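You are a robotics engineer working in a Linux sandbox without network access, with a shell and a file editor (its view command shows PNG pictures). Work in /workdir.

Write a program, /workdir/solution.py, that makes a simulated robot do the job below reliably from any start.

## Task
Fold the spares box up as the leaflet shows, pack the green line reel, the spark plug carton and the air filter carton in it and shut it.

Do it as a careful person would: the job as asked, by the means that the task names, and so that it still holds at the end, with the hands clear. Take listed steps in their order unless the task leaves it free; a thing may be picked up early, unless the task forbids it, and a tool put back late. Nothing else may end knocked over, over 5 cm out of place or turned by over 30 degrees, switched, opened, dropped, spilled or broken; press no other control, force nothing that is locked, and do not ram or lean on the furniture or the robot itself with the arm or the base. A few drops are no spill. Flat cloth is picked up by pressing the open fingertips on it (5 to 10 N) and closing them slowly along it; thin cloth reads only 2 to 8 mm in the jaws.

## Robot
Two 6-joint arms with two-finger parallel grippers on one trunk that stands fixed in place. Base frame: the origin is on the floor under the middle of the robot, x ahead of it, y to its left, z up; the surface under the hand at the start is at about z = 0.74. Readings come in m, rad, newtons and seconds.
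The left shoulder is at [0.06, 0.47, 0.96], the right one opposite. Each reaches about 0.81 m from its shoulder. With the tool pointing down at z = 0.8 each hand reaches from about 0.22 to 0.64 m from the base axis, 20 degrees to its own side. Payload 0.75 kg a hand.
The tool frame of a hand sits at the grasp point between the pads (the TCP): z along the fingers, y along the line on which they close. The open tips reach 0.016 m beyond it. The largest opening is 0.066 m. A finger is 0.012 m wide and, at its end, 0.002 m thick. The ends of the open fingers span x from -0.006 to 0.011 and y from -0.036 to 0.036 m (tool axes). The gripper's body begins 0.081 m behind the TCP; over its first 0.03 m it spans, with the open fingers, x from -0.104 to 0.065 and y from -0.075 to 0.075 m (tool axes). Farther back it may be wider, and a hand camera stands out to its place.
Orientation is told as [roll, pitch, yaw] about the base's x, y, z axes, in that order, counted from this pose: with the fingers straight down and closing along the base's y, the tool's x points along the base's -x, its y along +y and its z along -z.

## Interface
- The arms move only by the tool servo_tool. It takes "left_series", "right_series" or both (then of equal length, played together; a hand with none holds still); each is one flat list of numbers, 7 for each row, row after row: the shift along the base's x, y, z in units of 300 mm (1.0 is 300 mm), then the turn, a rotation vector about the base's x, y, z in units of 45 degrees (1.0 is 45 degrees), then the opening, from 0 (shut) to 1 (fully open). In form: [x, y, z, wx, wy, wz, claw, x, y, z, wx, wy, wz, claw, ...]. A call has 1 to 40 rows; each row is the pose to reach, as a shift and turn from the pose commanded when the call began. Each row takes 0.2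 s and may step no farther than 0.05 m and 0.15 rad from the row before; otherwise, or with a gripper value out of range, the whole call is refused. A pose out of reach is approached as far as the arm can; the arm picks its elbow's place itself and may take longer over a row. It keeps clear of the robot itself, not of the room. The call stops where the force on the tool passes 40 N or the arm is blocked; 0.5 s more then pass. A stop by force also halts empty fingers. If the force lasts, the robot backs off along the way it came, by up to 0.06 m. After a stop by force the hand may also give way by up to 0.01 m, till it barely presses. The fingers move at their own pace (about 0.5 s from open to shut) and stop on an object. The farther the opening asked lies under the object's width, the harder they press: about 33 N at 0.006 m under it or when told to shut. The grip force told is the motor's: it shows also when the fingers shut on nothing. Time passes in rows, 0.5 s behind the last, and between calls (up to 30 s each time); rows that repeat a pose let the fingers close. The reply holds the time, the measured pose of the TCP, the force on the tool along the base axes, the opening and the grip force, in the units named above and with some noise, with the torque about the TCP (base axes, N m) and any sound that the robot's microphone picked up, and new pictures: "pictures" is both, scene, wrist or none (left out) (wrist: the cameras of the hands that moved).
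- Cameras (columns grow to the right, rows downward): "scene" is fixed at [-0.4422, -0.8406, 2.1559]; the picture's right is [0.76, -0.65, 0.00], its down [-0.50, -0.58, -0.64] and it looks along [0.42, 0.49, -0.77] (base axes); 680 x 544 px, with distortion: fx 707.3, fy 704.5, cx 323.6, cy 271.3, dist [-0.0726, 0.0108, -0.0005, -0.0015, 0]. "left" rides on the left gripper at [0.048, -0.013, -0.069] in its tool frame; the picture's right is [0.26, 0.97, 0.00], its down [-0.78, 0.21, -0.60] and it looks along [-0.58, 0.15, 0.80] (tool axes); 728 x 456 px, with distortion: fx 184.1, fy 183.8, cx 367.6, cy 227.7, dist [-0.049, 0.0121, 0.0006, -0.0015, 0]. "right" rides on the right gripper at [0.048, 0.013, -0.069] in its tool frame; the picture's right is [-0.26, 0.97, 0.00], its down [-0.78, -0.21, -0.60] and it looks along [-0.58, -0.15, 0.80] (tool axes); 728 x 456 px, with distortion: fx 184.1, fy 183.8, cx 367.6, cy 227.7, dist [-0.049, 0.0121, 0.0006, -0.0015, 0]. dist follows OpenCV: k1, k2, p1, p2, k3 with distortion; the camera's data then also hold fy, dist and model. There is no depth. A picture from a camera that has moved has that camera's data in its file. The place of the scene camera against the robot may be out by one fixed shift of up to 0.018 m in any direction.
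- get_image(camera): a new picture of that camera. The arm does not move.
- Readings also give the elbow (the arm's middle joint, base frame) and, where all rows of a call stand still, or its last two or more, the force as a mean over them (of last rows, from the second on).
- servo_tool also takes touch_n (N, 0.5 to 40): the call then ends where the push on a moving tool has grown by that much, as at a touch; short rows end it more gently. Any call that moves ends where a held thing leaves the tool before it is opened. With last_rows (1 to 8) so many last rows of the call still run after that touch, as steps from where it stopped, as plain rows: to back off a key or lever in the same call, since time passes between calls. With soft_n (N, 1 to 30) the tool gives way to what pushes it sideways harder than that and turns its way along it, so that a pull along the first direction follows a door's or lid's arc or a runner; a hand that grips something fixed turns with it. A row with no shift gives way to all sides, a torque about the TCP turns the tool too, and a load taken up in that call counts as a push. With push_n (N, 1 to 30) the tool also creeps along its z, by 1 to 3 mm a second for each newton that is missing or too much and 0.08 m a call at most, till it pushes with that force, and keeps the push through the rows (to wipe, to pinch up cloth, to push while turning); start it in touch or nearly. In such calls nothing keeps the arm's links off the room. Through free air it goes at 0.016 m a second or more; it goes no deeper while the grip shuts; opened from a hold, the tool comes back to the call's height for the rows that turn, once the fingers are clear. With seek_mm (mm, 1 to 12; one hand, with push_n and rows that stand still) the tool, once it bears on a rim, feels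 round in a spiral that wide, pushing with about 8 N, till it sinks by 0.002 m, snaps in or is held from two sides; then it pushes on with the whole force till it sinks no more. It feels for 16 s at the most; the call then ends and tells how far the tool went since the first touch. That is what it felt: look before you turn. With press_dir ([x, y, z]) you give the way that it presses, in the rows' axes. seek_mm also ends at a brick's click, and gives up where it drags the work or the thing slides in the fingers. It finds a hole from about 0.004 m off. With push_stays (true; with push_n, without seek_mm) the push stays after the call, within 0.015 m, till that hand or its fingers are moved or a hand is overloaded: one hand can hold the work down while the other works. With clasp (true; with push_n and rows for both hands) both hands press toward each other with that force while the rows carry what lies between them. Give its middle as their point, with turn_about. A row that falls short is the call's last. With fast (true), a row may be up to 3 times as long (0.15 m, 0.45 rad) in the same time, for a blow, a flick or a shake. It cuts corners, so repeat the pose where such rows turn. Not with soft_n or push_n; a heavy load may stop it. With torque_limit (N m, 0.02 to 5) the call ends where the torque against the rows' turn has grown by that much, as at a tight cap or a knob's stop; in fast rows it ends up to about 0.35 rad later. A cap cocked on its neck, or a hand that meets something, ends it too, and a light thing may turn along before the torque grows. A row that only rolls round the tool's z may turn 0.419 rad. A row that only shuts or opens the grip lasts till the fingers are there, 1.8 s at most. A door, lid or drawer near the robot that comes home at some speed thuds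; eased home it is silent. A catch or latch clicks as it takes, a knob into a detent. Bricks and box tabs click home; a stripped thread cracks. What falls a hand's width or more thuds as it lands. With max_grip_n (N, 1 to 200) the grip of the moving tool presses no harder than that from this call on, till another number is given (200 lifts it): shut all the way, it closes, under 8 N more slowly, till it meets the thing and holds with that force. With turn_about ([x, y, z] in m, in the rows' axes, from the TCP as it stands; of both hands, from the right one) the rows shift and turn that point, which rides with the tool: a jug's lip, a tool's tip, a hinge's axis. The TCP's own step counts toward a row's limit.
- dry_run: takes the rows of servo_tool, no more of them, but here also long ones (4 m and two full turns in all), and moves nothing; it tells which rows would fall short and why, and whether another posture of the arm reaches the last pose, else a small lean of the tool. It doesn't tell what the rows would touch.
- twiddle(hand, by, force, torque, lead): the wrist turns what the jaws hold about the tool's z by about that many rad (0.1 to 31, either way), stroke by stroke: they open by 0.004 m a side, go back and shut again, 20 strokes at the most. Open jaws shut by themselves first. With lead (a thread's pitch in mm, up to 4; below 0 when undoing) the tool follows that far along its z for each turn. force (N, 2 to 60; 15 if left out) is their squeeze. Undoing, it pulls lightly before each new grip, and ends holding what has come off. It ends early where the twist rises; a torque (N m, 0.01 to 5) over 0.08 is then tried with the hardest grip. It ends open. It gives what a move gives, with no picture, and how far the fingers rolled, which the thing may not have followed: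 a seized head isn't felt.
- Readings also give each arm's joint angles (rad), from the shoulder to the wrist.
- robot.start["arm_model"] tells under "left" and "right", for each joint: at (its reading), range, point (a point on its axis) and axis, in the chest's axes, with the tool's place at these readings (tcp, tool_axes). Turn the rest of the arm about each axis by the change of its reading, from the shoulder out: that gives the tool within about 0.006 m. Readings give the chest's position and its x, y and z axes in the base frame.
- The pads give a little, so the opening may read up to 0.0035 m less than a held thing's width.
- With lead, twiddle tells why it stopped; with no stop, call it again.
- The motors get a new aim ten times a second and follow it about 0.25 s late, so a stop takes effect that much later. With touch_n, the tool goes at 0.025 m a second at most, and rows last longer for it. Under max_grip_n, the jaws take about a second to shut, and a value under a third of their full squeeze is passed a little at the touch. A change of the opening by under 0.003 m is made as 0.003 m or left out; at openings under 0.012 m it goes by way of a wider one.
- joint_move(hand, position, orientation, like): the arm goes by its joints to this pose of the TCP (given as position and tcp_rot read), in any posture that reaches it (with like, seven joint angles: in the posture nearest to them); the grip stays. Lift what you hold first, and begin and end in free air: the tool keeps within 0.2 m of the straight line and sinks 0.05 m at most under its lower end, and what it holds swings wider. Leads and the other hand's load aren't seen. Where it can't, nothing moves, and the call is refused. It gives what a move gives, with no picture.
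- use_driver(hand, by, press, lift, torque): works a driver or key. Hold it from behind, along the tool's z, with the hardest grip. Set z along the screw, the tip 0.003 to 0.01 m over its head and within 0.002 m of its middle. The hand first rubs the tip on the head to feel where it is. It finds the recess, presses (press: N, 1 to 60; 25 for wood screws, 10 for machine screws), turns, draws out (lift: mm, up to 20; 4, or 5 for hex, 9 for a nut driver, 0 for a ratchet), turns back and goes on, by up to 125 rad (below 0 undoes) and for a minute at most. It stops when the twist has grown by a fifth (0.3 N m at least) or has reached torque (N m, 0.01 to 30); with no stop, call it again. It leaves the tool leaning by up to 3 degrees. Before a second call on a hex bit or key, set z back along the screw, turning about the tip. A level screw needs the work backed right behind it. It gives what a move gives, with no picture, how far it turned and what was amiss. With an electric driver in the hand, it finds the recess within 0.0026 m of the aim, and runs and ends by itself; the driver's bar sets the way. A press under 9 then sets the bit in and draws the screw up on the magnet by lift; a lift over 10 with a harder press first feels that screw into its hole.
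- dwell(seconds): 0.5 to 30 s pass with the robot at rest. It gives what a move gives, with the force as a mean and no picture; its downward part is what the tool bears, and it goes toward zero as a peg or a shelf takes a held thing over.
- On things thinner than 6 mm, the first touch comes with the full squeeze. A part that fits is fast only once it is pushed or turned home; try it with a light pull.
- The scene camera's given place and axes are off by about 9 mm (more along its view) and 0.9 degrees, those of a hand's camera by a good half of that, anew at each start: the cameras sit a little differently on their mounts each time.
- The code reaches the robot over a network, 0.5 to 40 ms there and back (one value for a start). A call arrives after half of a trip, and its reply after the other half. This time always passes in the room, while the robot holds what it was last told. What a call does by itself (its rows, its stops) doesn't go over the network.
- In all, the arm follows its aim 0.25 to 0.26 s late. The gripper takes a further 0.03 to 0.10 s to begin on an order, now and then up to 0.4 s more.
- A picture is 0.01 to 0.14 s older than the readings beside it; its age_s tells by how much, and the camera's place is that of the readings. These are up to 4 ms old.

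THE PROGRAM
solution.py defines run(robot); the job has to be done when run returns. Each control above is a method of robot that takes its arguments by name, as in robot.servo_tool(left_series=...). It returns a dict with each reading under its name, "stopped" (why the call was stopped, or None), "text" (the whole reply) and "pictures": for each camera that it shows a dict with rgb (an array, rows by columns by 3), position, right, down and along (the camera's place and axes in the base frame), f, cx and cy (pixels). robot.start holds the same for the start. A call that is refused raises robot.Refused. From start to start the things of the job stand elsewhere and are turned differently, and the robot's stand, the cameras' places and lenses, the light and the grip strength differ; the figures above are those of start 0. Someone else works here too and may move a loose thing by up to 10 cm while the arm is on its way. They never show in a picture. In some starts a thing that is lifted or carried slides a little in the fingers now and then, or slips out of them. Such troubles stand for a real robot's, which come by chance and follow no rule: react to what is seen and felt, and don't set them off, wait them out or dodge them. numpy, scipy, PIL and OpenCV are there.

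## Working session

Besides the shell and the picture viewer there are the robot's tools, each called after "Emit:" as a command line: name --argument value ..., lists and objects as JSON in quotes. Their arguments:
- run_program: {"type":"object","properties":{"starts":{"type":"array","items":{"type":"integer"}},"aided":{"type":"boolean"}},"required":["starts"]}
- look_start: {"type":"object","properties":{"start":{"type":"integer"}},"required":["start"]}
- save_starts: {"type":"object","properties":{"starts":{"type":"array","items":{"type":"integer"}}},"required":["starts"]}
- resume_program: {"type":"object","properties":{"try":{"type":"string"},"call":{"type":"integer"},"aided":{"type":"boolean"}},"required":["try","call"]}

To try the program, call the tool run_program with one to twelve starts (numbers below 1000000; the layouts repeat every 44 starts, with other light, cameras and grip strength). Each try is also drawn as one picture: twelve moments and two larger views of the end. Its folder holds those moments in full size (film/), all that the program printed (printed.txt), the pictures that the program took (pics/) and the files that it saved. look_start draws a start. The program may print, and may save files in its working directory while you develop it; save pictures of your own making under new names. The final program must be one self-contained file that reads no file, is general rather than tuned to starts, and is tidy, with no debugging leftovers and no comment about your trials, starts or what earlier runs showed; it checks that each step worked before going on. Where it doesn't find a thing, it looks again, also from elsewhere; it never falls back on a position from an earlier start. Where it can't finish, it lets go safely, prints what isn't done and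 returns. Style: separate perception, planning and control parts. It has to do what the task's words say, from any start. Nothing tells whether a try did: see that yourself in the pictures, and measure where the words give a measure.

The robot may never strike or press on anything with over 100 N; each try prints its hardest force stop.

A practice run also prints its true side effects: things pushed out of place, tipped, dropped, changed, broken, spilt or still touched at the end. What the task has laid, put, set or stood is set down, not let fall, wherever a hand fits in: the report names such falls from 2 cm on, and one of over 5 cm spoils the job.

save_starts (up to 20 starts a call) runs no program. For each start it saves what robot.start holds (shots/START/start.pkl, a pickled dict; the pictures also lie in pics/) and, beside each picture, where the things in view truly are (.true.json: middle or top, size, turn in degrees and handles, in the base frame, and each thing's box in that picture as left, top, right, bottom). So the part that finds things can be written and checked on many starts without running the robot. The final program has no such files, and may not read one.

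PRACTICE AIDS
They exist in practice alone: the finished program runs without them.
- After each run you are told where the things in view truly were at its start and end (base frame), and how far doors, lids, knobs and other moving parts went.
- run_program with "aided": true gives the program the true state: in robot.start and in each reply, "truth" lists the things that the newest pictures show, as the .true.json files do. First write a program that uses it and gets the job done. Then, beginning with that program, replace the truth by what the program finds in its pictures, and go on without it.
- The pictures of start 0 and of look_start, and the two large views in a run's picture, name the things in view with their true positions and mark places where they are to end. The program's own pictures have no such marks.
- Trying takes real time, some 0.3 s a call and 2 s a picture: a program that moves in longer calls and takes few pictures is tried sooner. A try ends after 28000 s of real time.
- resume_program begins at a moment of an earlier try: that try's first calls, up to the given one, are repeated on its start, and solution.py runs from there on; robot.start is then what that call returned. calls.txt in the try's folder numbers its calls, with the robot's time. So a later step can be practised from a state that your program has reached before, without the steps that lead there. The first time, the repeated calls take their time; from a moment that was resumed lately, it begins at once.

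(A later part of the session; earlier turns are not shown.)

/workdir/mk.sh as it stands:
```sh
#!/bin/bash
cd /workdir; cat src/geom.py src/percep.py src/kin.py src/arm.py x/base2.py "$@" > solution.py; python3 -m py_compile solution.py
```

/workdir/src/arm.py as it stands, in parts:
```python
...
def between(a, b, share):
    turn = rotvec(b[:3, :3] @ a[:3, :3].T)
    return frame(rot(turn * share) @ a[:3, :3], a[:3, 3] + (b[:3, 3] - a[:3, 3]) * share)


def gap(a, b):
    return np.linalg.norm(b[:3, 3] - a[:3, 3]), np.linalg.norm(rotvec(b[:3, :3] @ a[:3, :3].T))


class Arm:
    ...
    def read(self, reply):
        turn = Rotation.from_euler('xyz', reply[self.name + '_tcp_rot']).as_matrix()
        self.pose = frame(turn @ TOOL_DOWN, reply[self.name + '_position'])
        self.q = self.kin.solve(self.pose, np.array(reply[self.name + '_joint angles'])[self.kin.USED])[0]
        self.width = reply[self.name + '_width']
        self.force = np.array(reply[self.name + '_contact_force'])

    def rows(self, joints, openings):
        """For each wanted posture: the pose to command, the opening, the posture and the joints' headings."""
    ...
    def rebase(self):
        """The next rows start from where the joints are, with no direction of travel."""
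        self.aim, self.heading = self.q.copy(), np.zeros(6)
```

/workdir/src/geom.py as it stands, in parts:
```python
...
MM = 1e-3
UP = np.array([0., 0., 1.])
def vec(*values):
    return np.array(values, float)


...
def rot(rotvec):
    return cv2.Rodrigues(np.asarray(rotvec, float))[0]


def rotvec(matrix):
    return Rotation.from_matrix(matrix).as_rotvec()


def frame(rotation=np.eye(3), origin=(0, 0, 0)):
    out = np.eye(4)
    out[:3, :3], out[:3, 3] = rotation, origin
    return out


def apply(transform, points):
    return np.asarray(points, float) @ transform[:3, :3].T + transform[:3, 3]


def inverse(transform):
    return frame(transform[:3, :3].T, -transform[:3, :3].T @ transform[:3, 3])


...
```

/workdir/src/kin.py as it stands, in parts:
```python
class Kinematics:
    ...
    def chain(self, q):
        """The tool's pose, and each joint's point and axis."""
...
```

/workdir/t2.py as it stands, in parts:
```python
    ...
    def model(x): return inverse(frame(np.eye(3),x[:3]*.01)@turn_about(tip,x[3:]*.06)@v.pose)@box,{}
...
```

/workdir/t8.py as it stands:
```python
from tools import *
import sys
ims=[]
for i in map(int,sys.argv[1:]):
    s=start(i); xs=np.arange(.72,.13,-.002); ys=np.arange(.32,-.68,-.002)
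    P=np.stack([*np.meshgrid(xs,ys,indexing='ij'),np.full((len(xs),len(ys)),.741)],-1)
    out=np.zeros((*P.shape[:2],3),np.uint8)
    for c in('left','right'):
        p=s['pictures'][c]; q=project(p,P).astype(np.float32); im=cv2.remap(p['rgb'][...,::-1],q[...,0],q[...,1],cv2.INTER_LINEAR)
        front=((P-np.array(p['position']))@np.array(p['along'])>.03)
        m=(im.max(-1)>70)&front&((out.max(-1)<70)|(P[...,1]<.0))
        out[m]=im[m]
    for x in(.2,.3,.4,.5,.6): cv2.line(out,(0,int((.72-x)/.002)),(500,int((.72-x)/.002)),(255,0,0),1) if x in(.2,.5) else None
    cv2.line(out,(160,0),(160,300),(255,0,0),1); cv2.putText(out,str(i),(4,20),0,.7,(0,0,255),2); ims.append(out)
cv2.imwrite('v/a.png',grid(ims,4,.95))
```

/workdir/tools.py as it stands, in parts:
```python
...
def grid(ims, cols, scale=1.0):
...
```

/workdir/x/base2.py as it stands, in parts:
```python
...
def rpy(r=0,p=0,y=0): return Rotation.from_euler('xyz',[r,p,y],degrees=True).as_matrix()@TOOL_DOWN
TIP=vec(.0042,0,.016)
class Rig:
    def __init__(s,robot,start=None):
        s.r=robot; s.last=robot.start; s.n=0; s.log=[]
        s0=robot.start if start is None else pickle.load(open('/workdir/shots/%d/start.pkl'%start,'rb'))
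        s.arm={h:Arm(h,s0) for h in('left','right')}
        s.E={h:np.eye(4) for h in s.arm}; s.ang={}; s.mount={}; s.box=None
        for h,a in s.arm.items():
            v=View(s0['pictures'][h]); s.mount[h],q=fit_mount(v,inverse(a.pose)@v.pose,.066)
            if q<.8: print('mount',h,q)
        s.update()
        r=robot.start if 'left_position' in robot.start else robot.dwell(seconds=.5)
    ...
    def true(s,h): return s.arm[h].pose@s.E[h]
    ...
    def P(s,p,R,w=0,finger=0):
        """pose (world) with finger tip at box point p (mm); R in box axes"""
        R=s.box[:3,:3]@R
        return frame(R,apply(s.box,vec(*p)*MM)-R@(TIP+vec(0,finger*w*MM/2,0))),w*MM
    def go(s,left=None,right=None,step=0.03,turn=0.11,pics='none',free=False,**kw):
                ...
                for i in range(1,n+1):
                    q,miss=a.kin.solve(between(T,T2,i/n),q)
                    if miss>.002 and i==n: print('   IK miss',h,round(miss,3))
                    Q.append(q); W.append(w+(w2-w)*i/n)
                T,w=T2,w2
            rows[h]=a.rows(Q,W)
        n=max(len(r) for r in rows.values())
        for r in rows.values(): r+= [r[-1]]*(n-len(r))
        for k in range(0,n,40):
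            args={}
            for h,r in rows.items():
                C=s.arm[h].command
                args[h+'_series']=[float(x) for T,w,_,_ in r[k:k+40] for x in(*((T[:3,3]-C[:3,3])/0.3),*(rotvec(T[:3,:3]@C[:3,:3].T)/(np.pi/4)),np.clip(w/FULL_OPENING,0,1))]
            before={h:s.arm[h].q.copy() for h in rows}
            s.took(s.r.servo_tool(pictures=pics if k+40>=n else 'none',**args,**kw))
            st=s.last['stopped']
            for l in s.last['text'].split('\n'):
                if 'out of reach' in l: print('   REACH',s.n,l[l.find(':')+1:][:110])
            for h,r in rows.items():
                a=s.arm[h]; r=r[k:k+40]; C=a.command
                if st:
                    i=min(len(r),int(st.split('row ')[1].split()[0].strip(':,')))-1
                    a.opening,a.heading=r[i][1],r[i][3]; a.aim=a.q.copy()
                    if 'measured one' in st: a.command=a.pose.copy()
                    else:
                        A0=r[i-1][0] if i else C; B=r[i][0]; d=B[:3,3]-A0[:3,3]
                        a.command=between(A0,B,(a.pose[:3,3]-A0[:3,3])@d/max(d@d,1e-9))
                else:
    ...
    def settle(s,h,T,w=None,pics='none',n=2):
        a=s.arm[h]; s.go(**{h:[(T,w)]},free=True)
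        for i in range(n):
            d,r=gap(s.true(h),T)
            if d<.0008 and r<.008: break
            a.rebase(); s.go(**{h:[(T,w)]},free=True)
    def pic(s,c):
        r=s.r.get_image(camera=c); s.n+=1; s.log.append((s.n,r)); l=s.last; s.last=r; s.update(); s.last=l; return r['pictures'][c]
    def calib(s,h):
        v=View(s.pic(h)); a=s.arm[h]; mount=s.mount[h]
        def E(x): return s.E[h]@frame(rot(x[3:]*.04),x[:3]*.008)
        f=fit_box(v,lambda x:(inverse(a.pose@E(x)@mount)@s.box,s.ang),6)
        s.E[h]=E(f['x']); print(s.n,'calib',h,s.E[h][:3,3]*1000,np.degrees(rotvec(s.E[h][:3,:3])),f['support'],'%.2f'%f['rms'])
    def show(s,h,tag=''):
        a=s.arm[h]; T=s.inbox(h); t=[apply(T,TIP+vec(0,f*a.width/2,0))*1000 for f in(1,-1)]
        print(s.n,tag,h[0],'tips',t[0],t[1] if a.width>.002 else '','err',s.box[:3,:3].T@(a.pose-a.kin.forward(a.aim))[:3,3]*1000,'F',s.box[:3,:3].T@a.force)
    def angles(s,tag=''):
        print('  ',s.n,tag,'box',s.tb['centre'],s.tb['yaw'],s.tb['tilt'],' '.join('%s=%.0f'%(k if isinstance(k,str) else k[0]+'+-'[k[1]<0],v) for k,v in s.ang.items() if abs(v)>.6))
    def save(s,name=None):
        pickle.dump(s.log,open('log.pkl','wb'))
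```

View /workdir/v/a.png

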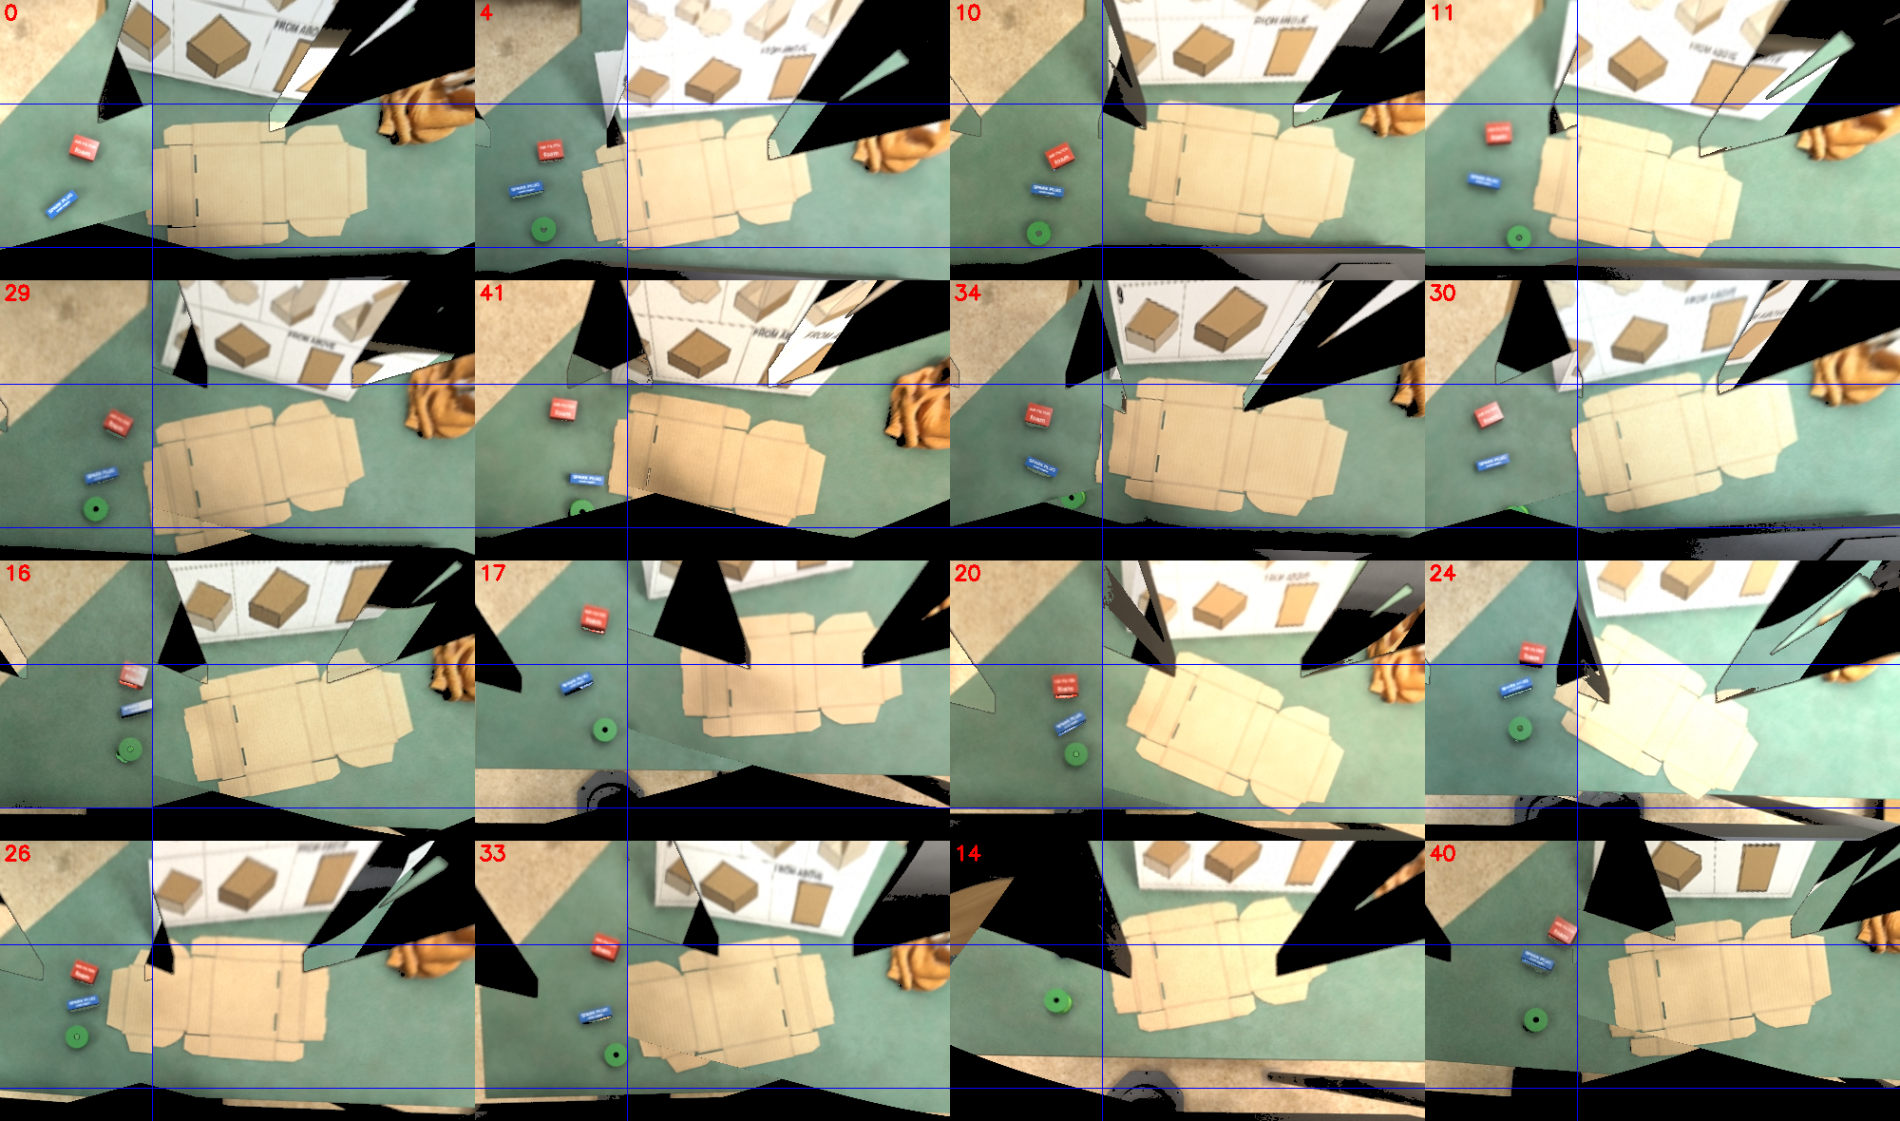

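```bash
cd /workdir
cat > x/ops.py <<'E'
def lean(az,th,yaw=0,t=0):
    """box axes: body displaced toward azimuth az by th; t = tilt about tool x axis afterwards"""
    a=np.radians(az); return rot(vec(-np.sin(a),np.cos(a),0)*np.radians(th))@rpy(0,0,yaw)
def tilt(R,d,t):
    """lean R toward box direction d (2d) by t deg"""
    return rot(vec(-d[1],d[0],0)*np.radians(t))@R
def press(g,h,p,R,w=0,N=15,cal=True,hover=35):
    g.go(**{h:[g.P((p[0],p[1],hover),R,w)]},free=True)
    if cal: g.calib(h)
    g.go(**{h:[g.P((*p,8),R,w)]},free=True); f0=g.arm[h].force[2]
    z=-1
    for i in range(5):
        g.go(**{h:[g.P((*p,z),R,w)]},step=.005); f=g.arm[h].force[2]-f0
        if f>N-2: break
        z-=np.clip((N-f)/2.2,1.5,5)
    g.show(h,'press z%.0f'%z); return z
def lift(g,h,dz=.06):
    a=g.arm[h]; a.rebase(); T=g.true(h); g.go(**{h:[(frame(T[:3,:3],T[:3,3]+UP*dz),None)]})
def drag(g,target,pl=(0,95),pr=(0,-190),Rl=None):
    Rl=lean(115,35,-65) if Rl is None else Rl; Rr=lean(0,0,0)
    zl=press(g,'left',pl,Rl,N=8); zr=press(g,'right',pr,Rr,N=8)
    b0=g.box; L=[];R=[]; A=g.P((*pl,zl),Rl)[0][:3,:3]; B=g.P((*pr,zr),Rr)[0][:3,:3]
    for s in np.linspace(0,1,9)[1:]:
        g.box=between(b0,target,s); L.append(g.P((*pl,zl),g.box[:3,:3].T@A)); R.append(g.P((*pr,zr),g.box[:3,:3].T@B))
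    g.go(left=L,right=R,pics='wrist'); g.angles('dragged'); lift(g,'left'); lift(g,'right'); g.pic('right'); g.angles('dragged')
def pinch(g,h,edge,d,yaw,top=34,gap=5,name=None):
    """edge: box xy of the free edge; d: unit 2d direction from edge toward the crease"""
    edge,d=vec(*edge),vec(*d); R0=rpy(0,0,yaw); f=1 if (R0[:2,1]@d)>0 else -1   # inner finger
    R=lambda t: tilt(R0,d,t); I=edge+d*(66-gap)
    g.go(**{h:[g.P((*I,45),R(-2.5),66,f)]},free=True); g.calib(h); g.settle(h,*g.P((*I,10),R(-2.5),66,f)); g.calib(h); g.settle(h,*g.P((*I,10),R(-2.5),66,f))
    g.go(**{h:[g.P((*I,-6),R(-2.5),66,f)]},step=.004); g.show(h,'down'); g.arm[h].opening=0
    g.go(**{h:[(g.P((*I,-6),R(t),61,f)[0],0) for t in (-2.5,-2.5,-2,-2,-1.5,-1.5,-1)]},max_grip_n=6); w=g.arm[h].width*1000
    b=g.box; g.go(**{h:[(g.P((*I,-6),R(t),w-t/20,f)[0],0) for t in np.arange(4,top+1,6)]},turn=.2,pics='wrist'); g.angles('pinch w %.1f -> %.1f'%(w,g.arm[h].width*1000)); g.box=b
    g.arm[h].opening=.066; w=g.arm[h].width*1000
    g.go(**{h:[g.P((*I,8),R(top),w,f)[:1]+(.066,)]},max_grip_n=200)
    g.go(**{h:[g.P((*I,40),R(top/2),66,f),g.P((*I,50),R(0),66,f)]},pics='wrist'); g.angles('released')
def sweep(g,h,name,hinge,d,L,R0,peak=147,bias=5,r=36,back=True):
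    """fold a flap with horizontal hinge point `hinge` (xy), d = direction edge->crease, length L"""
    hinge,d=vec(*hinge),vec(*d); f=-1 if (R0[:2,1]@d)>0 else 1   # outer finger
    a0=np.radians(g.ang[name]); P=lambda x,z,R=R0: g.P((*(hinge-d*x),z),R,66,f)
    x0=L*np.cos(a0)+1.35*np.sin(a0); z0=L*np.sin(a0); over=min(z0-1,12)
    g.go(**{h:[P(x0+6,z0+20)]},free=True); g.calib(h); g.settle(h,*P(x0+6,z0-over)); b=g.box
    way=[]
    for a in np.radians(np.arange(np.degrees(a0),75,10)): way.append(P((L-bias)*np.cos(a),min(L*np.sin(a)-over,r)))
    g.go(**{h:way},step=.008,pics='wrist'); g.angles('75'); g.box=b
    way=[P(r*np.cos(a)+1.35*np.sin(a),r*np.sin(a)-1.35*np.cos(a)) for a in np.radians(np.r_[np.arange(90,peak,12),peak])]
    g.go(**{h:way},step=.008,pics='wrist'); g.angles('peak'); g.show(h); g.box=b
    g.go(**{h:[P(r*np.cos(np.radians(peak))+10,L+5),P(10,L+15)]},pics='wrist'); g.angles('set')
CANON=frame(np.eye(3),(.37,-.12,.7414))
E
cat > x/e8.py <<'E'
def run(robot):
    g=Rig(robot)
    drag(g,CANON)
    press(g,'left',(0,45),lean(100,40,-80),N=18)
    for s in (1,-1):
        pinch(g,'right',(s*127,-35),(-s,0),90)
        sweep(g,'right',('side',s),(s*81.5,-35),(-s,0),45.5,tilt(rpy(0,0,90),(-s,0),-3))
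    g.pic('scene'); g.save()
E
./mk.sh x/ops.py x/e8.py
```

```text
(no output)
```

Emit:
run_program --starts '[8]' --aided true

```text
start 8: the program ran to its end; ended at 73 s after 70 calls; force stops 0; side effects: none; picture: runs/020_start8/film.png
truly, at the start (base frame, m): spares box middle [0.425, -0.163, 0.741], turned -169.0 degrees; green line reel middle [0.348, 0.196, 0.749], turned -109.0 degrees; spares box inside top [0.425, -0.165, 0.743], turned -169.0 degrees; spark plug carton middle [0.446, 0.175, 0.749], turned -116.0 degrees; air filter carton middle [0.539, 0.202, 0.748], turned -74.0 degrees; spares box inner wall middle [0.397, -0.02, 0.741], turned to 0.0 degrees (shut 90.0, open 0.0); spares box right side middle [0.323, -0.183, 0.741], turned to 0.0 degrees (shut 90.0, open 0.0); spares box right front ear middle [0.304, -0.088, 0.741], turned to -0.0 degrees (shut 90.0, open 0.0); spares box wall top middle [0.402, -0.045, 0.741], turned to -0.0 degrees (shut 90.0, open 0.0); spares box front wall middle [0.407, -0.071, 0.741], turned to -0.0 degrees (shut 90.0, open 0.0); spares box right back ear middle [0.341, -0.275, 0.741], turned to 0.0 degrees (shut 90.0, open 0.0); spares box left front ear middle [0.509, -0.048, 0.741], turned to -0.0 degrees (shut 90.0, open 0.0); spares box back wall middle [0.443, -0.256, 0.741], turned to -0.0 degrees (shut 90.0, open 0.0); spares box left side middle [0.527, -0.143, 0.741], turned to 0.0 degrees (shut 90.0, open 0.0); spares box right lid wing middle [0.369, -0.364, 0.741], turned to 0.0 degrees (shut 90.0, open 0.0); spares box left back ear middle [0.545, -0.235, 0.741], turned to 0.0 degrees (shut 90.0, open 0.0)
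truly, at the end (base frame, m): spares box middle [0.293, -0.205, 0.742], turned -170.0 degrees; green line reel middle [0.348, 0.196, 0.749], turned -109.0 degrees; spares box inside top [0.293, -0.207, 0.743], turned -170.0 degrees; spark plug carton middle [0.446, 0.175, 0.749], turned -116.0 degrees; air filter carton middle [0.539, 0.202, 0.748], turned -74.0 degrees; spares box front wall middle [0.277, -0.112, 0.742], turned to 0.2 degrees (shut 90.0, open 0.0); spares box wall top middle [0.273, -0.087, 0.742], turned to 0.1 degrees (shut 90.0, open 0.0); spares box left front ear middle [0.379, -0.092, 0.742], turned to 0.2 degrees (shut 90.0, open 0.0); spares box inner wall middle [0.269, -0.062, 0.742], turned to -0.0 degrees (shut 90.0, open 0.0); spares box left side middle [0.396, -0.188, 0.742], turned to 1.0 degrees (shut 90.0, open 0.0); spares box back wall middle [0.309, -0.298, 0.742], turned to -0.0 degrees (shut 90.0, open 0.0); spares box right side middle [0.19, -0.223, 0.742], turned to 0.0 degrees (shut 90.0, open 0.0); spares box right front ear middle [0.174, -0.127, 0.742], turned to 0.2 degrees (shut 90.0, open 0.0); spares box right back ear middle [0.206, -0.315, 0.742], turned to 0.0 degrees (shut 90.0, open 0.0); spares box left back ear middle [0.411, -0.28, 0.742], turned to 0.0 degrees (shut 90.0, open 0.0); spares box lid middle [0.324, -0.386, 0.742], turned to 0.0 degrees (shut 90.0, open 0.0)
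truly, parts that move: spares box inner wall turns from 90 (shut) to 0 (open) degrees: 0 at the start, 0 to 0 on the way, -0 at the end; spares box right side turns from 90 (shut) to 0 (open) degrees: 0 at the start, 0 to 0.1 on the way, 0 at the end; spares box right front ear turns from 90 (shut) to 0 (open) degrees: -0 at the start, -0 to 0.4 on the way, 0.2 at the end; spares box wall top turns from 90 (shut) to 0 (open) degrees: -0 at the start, -0 to 0.1 on the way, 0.1 at the end; spares box front wall turns from 90 (shut) to 0 (open) degrees: -0 at the start, -0 to 0.5 on the way, 0.2 at the end; spares box right back ear turns from 90 (shut) to 0 (open) degrees: 0 at the start, 0 to 0 on the way, 0 at the end; spares box left front ear turns from 90 (shut) to 0 (open) degrees: -0 at the start, -0 to 0.2 on the way, 0.2 at the end; spares box back wall turns from 90 (shut) to 0 (open) degrees: -0 at the start, -0.1 to -0 on the way, -0 at the end
88, -0.133, 0.742] -174.0 0 
19 calib left [ 1.4  5.2 -3.2] [ 0.3  0.3 -2.4] 125 0.27
25 press z-19 l tips [ 4.9 35.8  4.7]  err [ 4.6 -8.8 21.5] F [-4.6  7.8 15.5]
27 calib right [-2.2 -0.4 -0.2] [1.7 1.  0.5] 100 0.50
31 calib right [ 1.2  1.  -1.8] [1.8 1.3 0.8] 99 0.74
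35 down r tips [ 67.9 -34.6   4.6] [133.8 -34.9   2.3] err [ 1.8  0.3 10.9] F [-9.  -6.4 14.2]
   37 pinch w 57.6 -> 31.7 box [0.395, -0.142, 0.741] -174.0 0 
   39 released box [0.38, -0.154, 0.742] -174.0 0 
41 calib right [-1.3 -0.9  2.2] [ 1.5  0.1 -0.3] 91 0.58
   45 75 box [0.37, -0.159, 0.742] -175.0 0 side+=1
   46 peak box [0.353, -0.17, 0.742] -174.0 0 side+=1
46  r tips [ 37.8 -33.5  33.1] [103.2 -39.8  31.7] err [ 22.5 -15.3  10. ] F [16.4  0.6  5.9]
   47 set box [0.351, -0.171, 0.742] -174.0 0 side+=1
   STOP 48 stopped in row 7 (right hand): the arm was blocked; the commanded pose is now the measured one
49 calib right [-3.6  0.7  1.6] [ 1.8 -0.6 -1.3] 94 0.52
   REACH 50  row 5 (row 5: the arm would meet the robot's body; short by 0.009 m and 0.017 rad)
   REACH 51  row 2 (row 2: the arm would meet the robot's body; short by 0.004 m and 0.0 rad)
   REACH 52  row 2 (row 2: the arm would meet the robot's body; short by 0.004 m and 0.0 rad)
53 calib right [-5.7  1.9  0.9] [ 1.6 -0.4 -1.1] 67 0.29
   REACH 54  row 1 (row 1: the arm would meet the robot's body; short by 0.005 m and 0.0 rad)
   REACH 55  row 2 (row 2: the arm would meet the robot's body; short by 0.005 m and 0.017 rad)
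   REACH 56  row 2 (row 2: the arm would meet the robot's body; short by 0.004 m and 0.017 rad)
   REACH 57  row 1 (row 1: the arm would meet the robot's body; short by 0.009 m and 0.017 rad)
57 down r tips [-91.5 -29.1  25.2] [-26.3 -34.7  30.3] err [39.3  2.5 35.2] F [1.9 0.6 0.7]
   59 pinch w 35.7 -> 6.3 box [0.293, -0.205, 0.742] -170.0 0 side+=1
   61 released box [0.293, -0.205, 0.742] -170.0 0 side+=1
63 calib right [-4.3 -0.4  0.8] [ 1.6 -0.5 -1.1] 89 0.48
   REACH 64  row 1 (row 1: the arm would meet the robot's body; short by 0.013 m and 0.017 rad)
   REACH 65  row 2 (row 2: the arm would meet the robot's body; short by 0.005 m and 0.017 rad)
   REACH 66  row 2 (row 2: the arm would meet the robot's body; short by 0.007 m and 0.017 rad)
   67 75 box [0.293, -0.205, 0.742] -170.0 0 side+=1
   68 peak box [0.293, -0.205, 0.742] -170.0 0 side+=1
68  r tips [-24.4 -20.9  54. ] [ 41.2 -24.9  58.5] err [27.2 11.9 33.8] F [-7.4 -3.9  4.5]
   69 set box [0.293, -0.205, 0.742] -170.0 0 side+=1
```

```bash
cd /workdir; head -12 runs/020_start8/printed.txt; python3 -c "
from tools import *
import glob
f=sorted(glob.glob('runs/020_start8/film/*')); print(f)
cv2.imwrite('v/a.png',grid([cv2.imread(x)[:,70:570] for x in f[1:9]],4,.95))"
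```

```text
4 calib left [ 1.8  6.1 -1.3] [ 0.3  0.9 -1.9] 145 0.42
9 press z-7 l tips [ 2.8 88.9  4.8]  err [ 2.7 -5.8 11.4] F [-1.8  7.6 10.9]
11 calib right [-1.1  2.6 -0.7] [ 0.7 -1.5 -0.5] 64 0.35
13 press z-1 r tips [   0.1 -190.     2.3]  err [ 0.1 -0.   3.3] F [-9.6 -0.4 11.8]
   14 dragged box [0.389, -0.134, 0.742] -174.0 0 
   17 dragged box [0.388, -0.133, 0.742] -174.0 0 
19 calib left [ 1.4  5.2 -3.2] [ 0.3  0.3 -2.4] 125 0.27
25 press z-19 l tips [ 4.9 35.8  4.7]  err [ 4.6 -8.8 21.5] F [-4.6  7.8 15.5]
27 calib right [-2.2 -0.4 -0.2] [1.7 1.  0.5] 100 0.50
31 calib right [ 1.2  1.  -1.8] [1.8 1.3 0.8] 99 0.74
35 down r tips [ 67.9 -34.6   4.6] [133.8 -34.9   2.3] err [ 1.8  0.3 10.9] F [-9.  -6.4 14.2]
   37 pinch w 57.6 -> 31.7 box [0.395, -0.142, 0.741] -174.0 0 
['runs/020_start8/film/00_0s.png', 'runs/020_start8/film/01_5s.png', 'runs/020_start8/film/02_17s.png', 'runs/020_start8/film/03_23s.png', 'runs/020_start8/film/04_28s.png', 'runs/020_start8/film/05_38s.png', 'runs/020_start8/film/06_45s.png', 'runs/020_start8/film/07_55s.png', 'runs/020_start8/film/08_61s.png', 'runs/020_start8/film/09_66s.png', 'runs/020_start8/film/10_73s.png', 'runs/020_start8/film/11_73s.png']
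```

View /workdir/v/a.png

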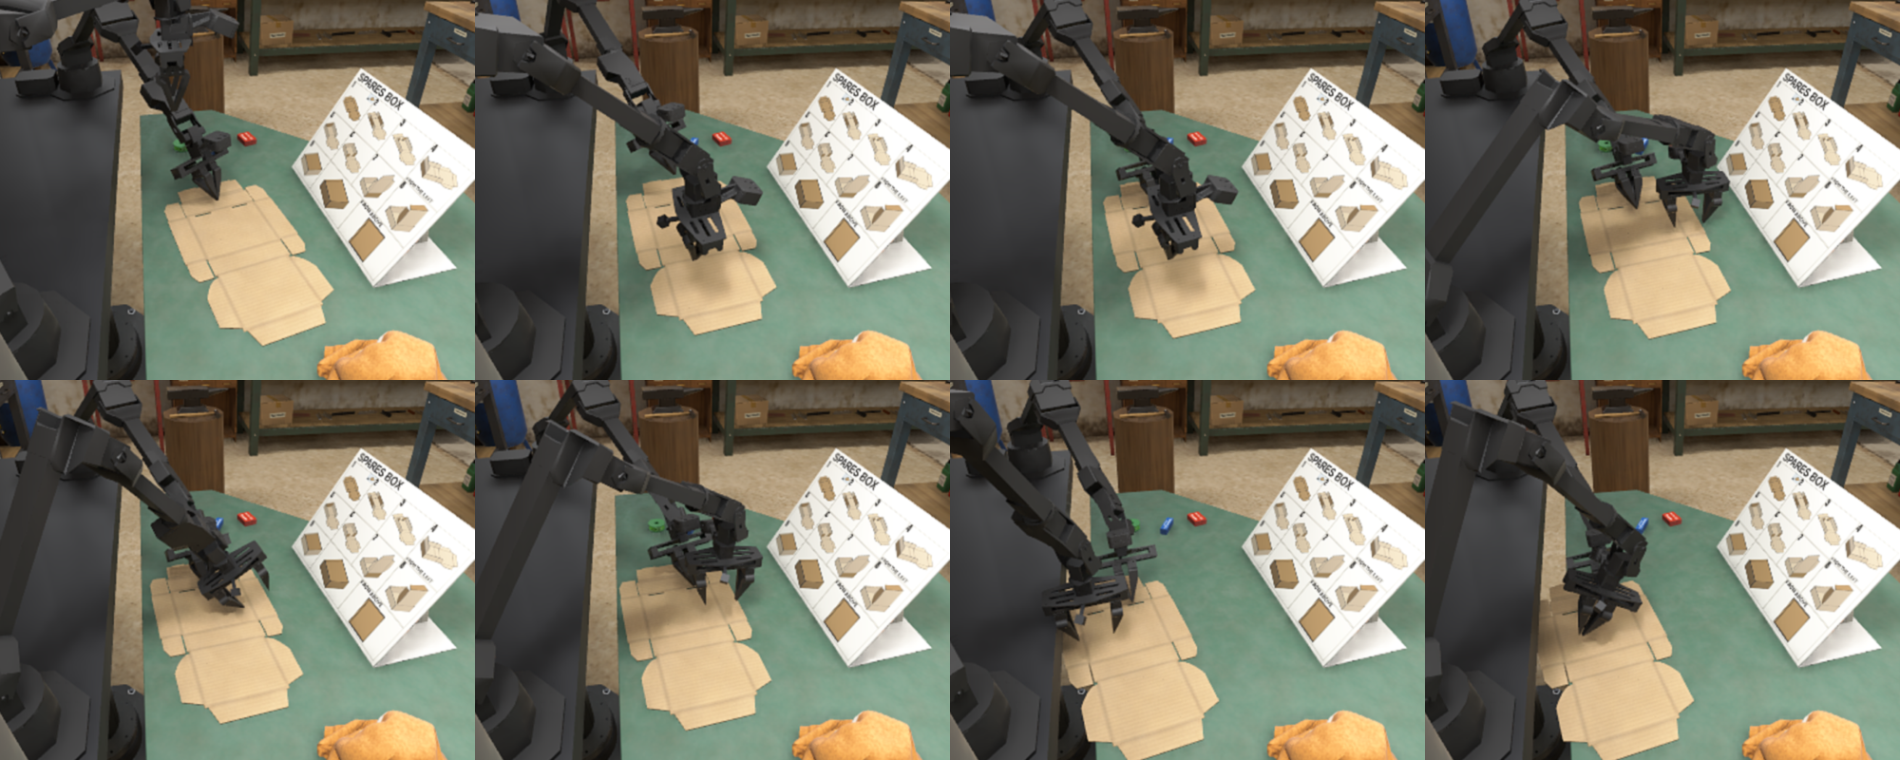

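```bash
cd /workdir
cat > src/body.py <<'E'


def hand_spheres(width):
    """The hand's bulk in its tool frame: rows of x, y, z, radius (m); the first ten are the fingers."""
    half = width / MM / 2
    spheres = [(x, s * (half + y), z, r) for x, y, z, r in
               ((4, 1, 13, 3), (4, 4, 0, 7), (2, 8, -20, 12), (0, 13, -42, 17), (0, 14, -65, 18)) for s in (1, -1)]
    spheres += [(x, s * y, -95, r) for x, y, r in ((0, 60, 20), (15, 32, 18), (-15, 32, 18)) for s in (1, -1)]
    spheres += [(18, 0, -95, 18), (-18, 0, -95, 18), (55, 0, -78, 18), (-45, 0, -125, 15), (-80, 0, -122, 30),
                (0, 0, -130, 32), (0, 0, -170, 30), (0, 0, -207, 32)]
    return np.array(spheres) * MM


def arm_spheres(kin, q, width):
    pose, points, _ = kin.chain(q)
    hand = hand_spheres(width)
    forearm = points[4] + np.linspace(0.12, 1, 7)[:, None] * (points[2] - points[4])
    return np.r_[np.c_[apply(pose, hand[:, :3]), hand[:, 3]], np.c_[forearm, np.full(7, 0.028)]]


def clearance(a, b):
    return (np.linalg.norm(a[:, None, :3] - b[:, :3], axis=2) - a[:, None, 3] - b[:, 3]).min()
E
sed -i 's#src/arm.py#src/arm.py src/body.py#' mk.sh
python3 - <<'E'
s=open('/workdir/x/base2.py').read()
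s=s.replace("        for k in range(0,n,40):\n","""        S=lambda h,i: arm_spheres(s.arm[h].kin,rows[h][i][2] if h in rows else s.arm[h].q,rows[h][i][1] if h in rows else s.arm[h].width)
        c=min(clearance(S('left',i),S('right',i)) for i in range(n))
        if c<.012: print('   NEAR',s.n+1,'%.0f'%(c*1000))
        for k in range(0,n,40):
""")
s=s.replace("print(s.n,'calib',h,s.E[h][:3,3]*1000,np.degrees(rotvec(s.E[h][:3,:3])),f['support'],'%.2f'%f['rms'])","s.say and print(s.n,'calib',h,s.E[h][:3,3]*1000,np.degrees(rotvec(s.E[h][:3,:3])),f['support'],'%.2f'%f['rms'])")
s=s.replace("class Rig:\n","class Rig:\n    say=False; strict=True\n")
s=s.replace("if 'out of reach' in l: print('   REACH',s.n,l[l.find(':')+1:][:110])","if 'out of reach' in l:\n                    print('   REACH',s.n,l[l.find(':')+1:][:110])\n                    if s.strict: s.save(); raise SystemExit")
open('/workdir/x/base2.py','w').write(s)
s=open('/workdir/x/ops.py').read()
s=s.replace("""    g.go(left=L,right=R,pics='wrist'); g.angles('dragged'); lift""","""    g.go(left=L,right=R,pics='wrist'); aim=target
    for i in range(3):
        d,r=gap(g.box,target)
        if d<.004 and r<.02: break
        aim=target@inverse(g.box)@aim; g.box=aim
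        g.go(left=[g.P((*pl,zl),aim[:3,:3].T@A)],right=[g.P((*pr,zr),aim[:3,:3].T@B)],pics='wrist',step=.008)
    lift""")
s+='''
def flick(g,h,name,hinge,d,L,R0,top=45,bias=11):
    """anchored friction lift from flat"""
    hinge,d=vec(*hinge),vec(*d); f=-1 if (R0[:2,1]@d)>0 else 1
    P=lambda x,z,R=R0: g.P((*(hinge-d*x),z),R,66,f)
    g.go(**{h:[P(L+5,45)]},free=True); g.calib(h); g.settle(h,*P(L+4,8)); g.go(**{h:[P(L+4,-4)]},step=.004); g.show(h,'down')
    g.go(**{h:[P(L-bias,-3),P(L-bias,-1.3)]},step=.004,pics='wrist'); g.show(h,'in'); g.angles()
    b=g.box
    g.go(**{h:[P((L-bias)*np.cos(a),(L-bias/2)*np.sin(a)-1.3) for a in np.radians(np.arange(5,top+1,8))]},pics='wrist'); g.angles('flick'); g.show(h); g.box=b
    a=np.radians(top); g.go(**{h:[P(L+8,L*np.sin(a)+5)]},pics='wrist'); g.angles('set')
'''
open('/workdir/x/ops.py','w').write(s)
E
cat > x/e8.py <<'E'
def run(robot):
    g=Rig(robot)
    drag(g,CANON)
    g.go(right=[g.P((60,-100,70),rpy(0,0,-90),66)])
    press(g,'left',(0,45),lean(100,40,-80),N=18)
    for s in (1,-1):
        R=tilt(rpy(0,0,-90),(-s,0),-6)
        flick(g,'right',('side',s),(s*81.5,-35),(-s,0),45.5,R)
        if g.ang['side',s]<3: break
        sweep(g,'right',('side',s),(s*81.5,-35),(-s,0),45.5,R)
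    g.pic('scene'); g.save()
E
./mk.sh x/ops.py x/e8.py
```

```text
(no output)
```

Emit:
run_program --starts '[8]' --aided true

```text
start 8: the program ran to its end; ended at 39 s after 38 calls; force stops 0; side effects: spares box is still touched; picture: runs/021_start8/film.png
truly, at the start (base frame, m): spares box middle [0.425, -0.163, 0.741], turned -169.0 degrees; green line reel middle [0.348, 0.196, 0.749], turned -109.0 degrees; spares box inside top [0.425, -0.165, 0.743], turned -169.0 degrees; spark plug carton middle [0.446, 0.175, 0.749], turned -116.0 degrees; air filter carton middle [0.539, 0.202, 0.748], turned -74.0 degrees; spares box inner wall middle [0.397, -0.02, 0.741], turned to 0.0 degrees (shut 90.0, open 0.0); spares box right side middle [0.323, -0.183, 0.741], turned to 0.0 degrees (shut 90.0, open 0.0); spares box right front ear middle [0.304, -0.088, 0.741], turned to -0.0 degrees (shut 90.0, open 0.0); spares box wall top middle [0.402, -0.045, 0.741], turned to -0.0 degrees (shut 90.0, open 0.0); spares box front wall middle [0.407, -0.071, 0.741], turned to -0.0 degrees (shut 90.0, open 0.0); spares box right back ear middle [0.341, -0.275, 0.741], turned to 0.0 degrees (shut 90.0, open 0.0); spares box left front ear middle [0.509, -0.048, 0.741], turned to -0.0 degrees (shut 90.0, open 0.0); spares box back wall middle [0.443, -0.256, 0.741], turned to -0.0 degrees (shut 90.0, open 0.0); spares box left side middle [0.527, -0.143, 0.741], turned to 0.0 degrees (shut 90.0, open 0.0); spares box right lid wing middle [0.369, -0.364, 0.741], turned to 0.0 degrees (shut 90.0, open 0.0); spares box left back ear middle [0.545, -0.235, 0.741], turned to 0.0 degrees (shut 90.0, open 0.0)
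truly, at the end (base frame, m): spares box middle [0.369, -0.132, 0.741], turned 177.0 degrees; green line reel middle [0.348, 0.196, 0.749], turned -109.0 degrees; spares box inside top [0.369, -0.134, 0.743], turned 177.0 degrees; spark plug carton middle [0.446, 0.175, 0.749], turned -116.0 degrees; air filter carton middle [0.539, 0.202, 0.748], turned -74.0 degrees; spares box front wall middle [0.374, -0.038, 0.742], turned to 0.0 degrees (shut 90.0, open 0.0); spares box left side middle [0.473, -0.138, 0.742], turned to 0.3 degrees (shut 90.0, open 0.0); spares box wall top middle [0.375, -0.012, 0.742], turned to 0.1 degrees (shut 90.0, open 0.0); spares box left back ear middle [0.467, -0.232, 0.742], turned to 0.0 degrees (shut 90.0, open 0.0); spares box inner wall middle [0.377, 0.013, 0.742], turned to 0.0 degrees (shut 90.0, open 0.0); spares box left front ear middle [0.478, -0.042, 0.742], turned to 0.0 degrees (shut 90.0, open 0.0); spares box right front ear middle [0.27, -0.03, 0.742], turned to 0.0 degrees (shut 90.0, open 0.0); spares box right side middle [0.265, -0.126, 0.742], turned to 0.0 degrees (shut 90.0, open 0.0); spares box back wall middle [0.363, -0.227, 0.741], turned to -0.0 degrees (shut 90.0, open 0.0); spares box left lid wing middle [0.452, -0.324, 0.742], turned to 0.1 degrees (shut 90.0, open 0.0); spares box right back ear middle [0.26, -0.22, 0.742], turned to 0.0 degrees (shut 90.0, open 0.0)
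truly, parts that move: spares box inner wall turns from 90 (shut) to 0 (open) degrees: 0 at the start, 0 to 0 on the way, 0 at the end; spares box right side turns from 90 (shut) to 0 (open) degrees: 0 at the start, 0 to 0 on the way, 0 at the end; spares box right front ear turns from 90 (shut) to 0 (open) degrees: -0 at the start, -0 to -0 on the way, 0 at the end; spares box wall top turns from 90 (shut) to 0 (open) degrees: -0 at the start, -0 to 0.1 on the way, 0.1 at the end; spares box front wall turns from 90 (shut) to 0 (open) degrees: -0 at the start, -0 to -0 on the way, 0 at the end; spares box right back ear turns from 90 (shut) to 0 (open) degrees: 0 at the start, 0 to 0 on the way, 0 at the end; spares box left front ear turns from 90 (shut) to 0 (open) degrees: -0 at the start, -0 to -0 on the way, 0 at the end; spares box back wall turns from 90 (shut) to 0 (open) degrees: -0 at the start, -0 to -0 on the way, -0 at the end
9 press z-6 l tips [ 2.3 88.8  4.8]  err [ 2.2 -5.8 11.1] F [-2.   7.5 10.9]
13 press z-1 r tips [  -0.7 -190.1    3.2]  err [-0.7 -0.1  4.1] F [-7.7 -0.3 12. ]
   19 dragged box [0.37, -0.119, 0.742] -179.0 0 
28 press z-18 l tips [ 6.  35.3  4.8]  err [ 5.8 -9.3 21.2] F [-4.   7.4 16.6]
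34 down r tips [128.4 -36.6   0.1] [ 63.8 -36.4   7.3] err [-2.  -1.4  4.3] F [-8.3 -3.9 10.3]
35 in r tips [126.1 -36.3   0. ] [ 60.5 -36.6   6.2] err [ 7.3 -4.9  1. ] F [ 8.   1.  -2.7]
   35  box [0.373, -0.131, 0.741] -180.0 0 
   36 flick box [0.369, -0.132, 0.741] 177.0 0 
36  r tips [110.2 -29.3  22.8] [ 44.9 -32.7  30.3] err [-1.  -0.9 -3.8] F [ 4.5  3.1 -2.2]
   37 set box [0.369, -0.132, 0.741] 177.0 0
```

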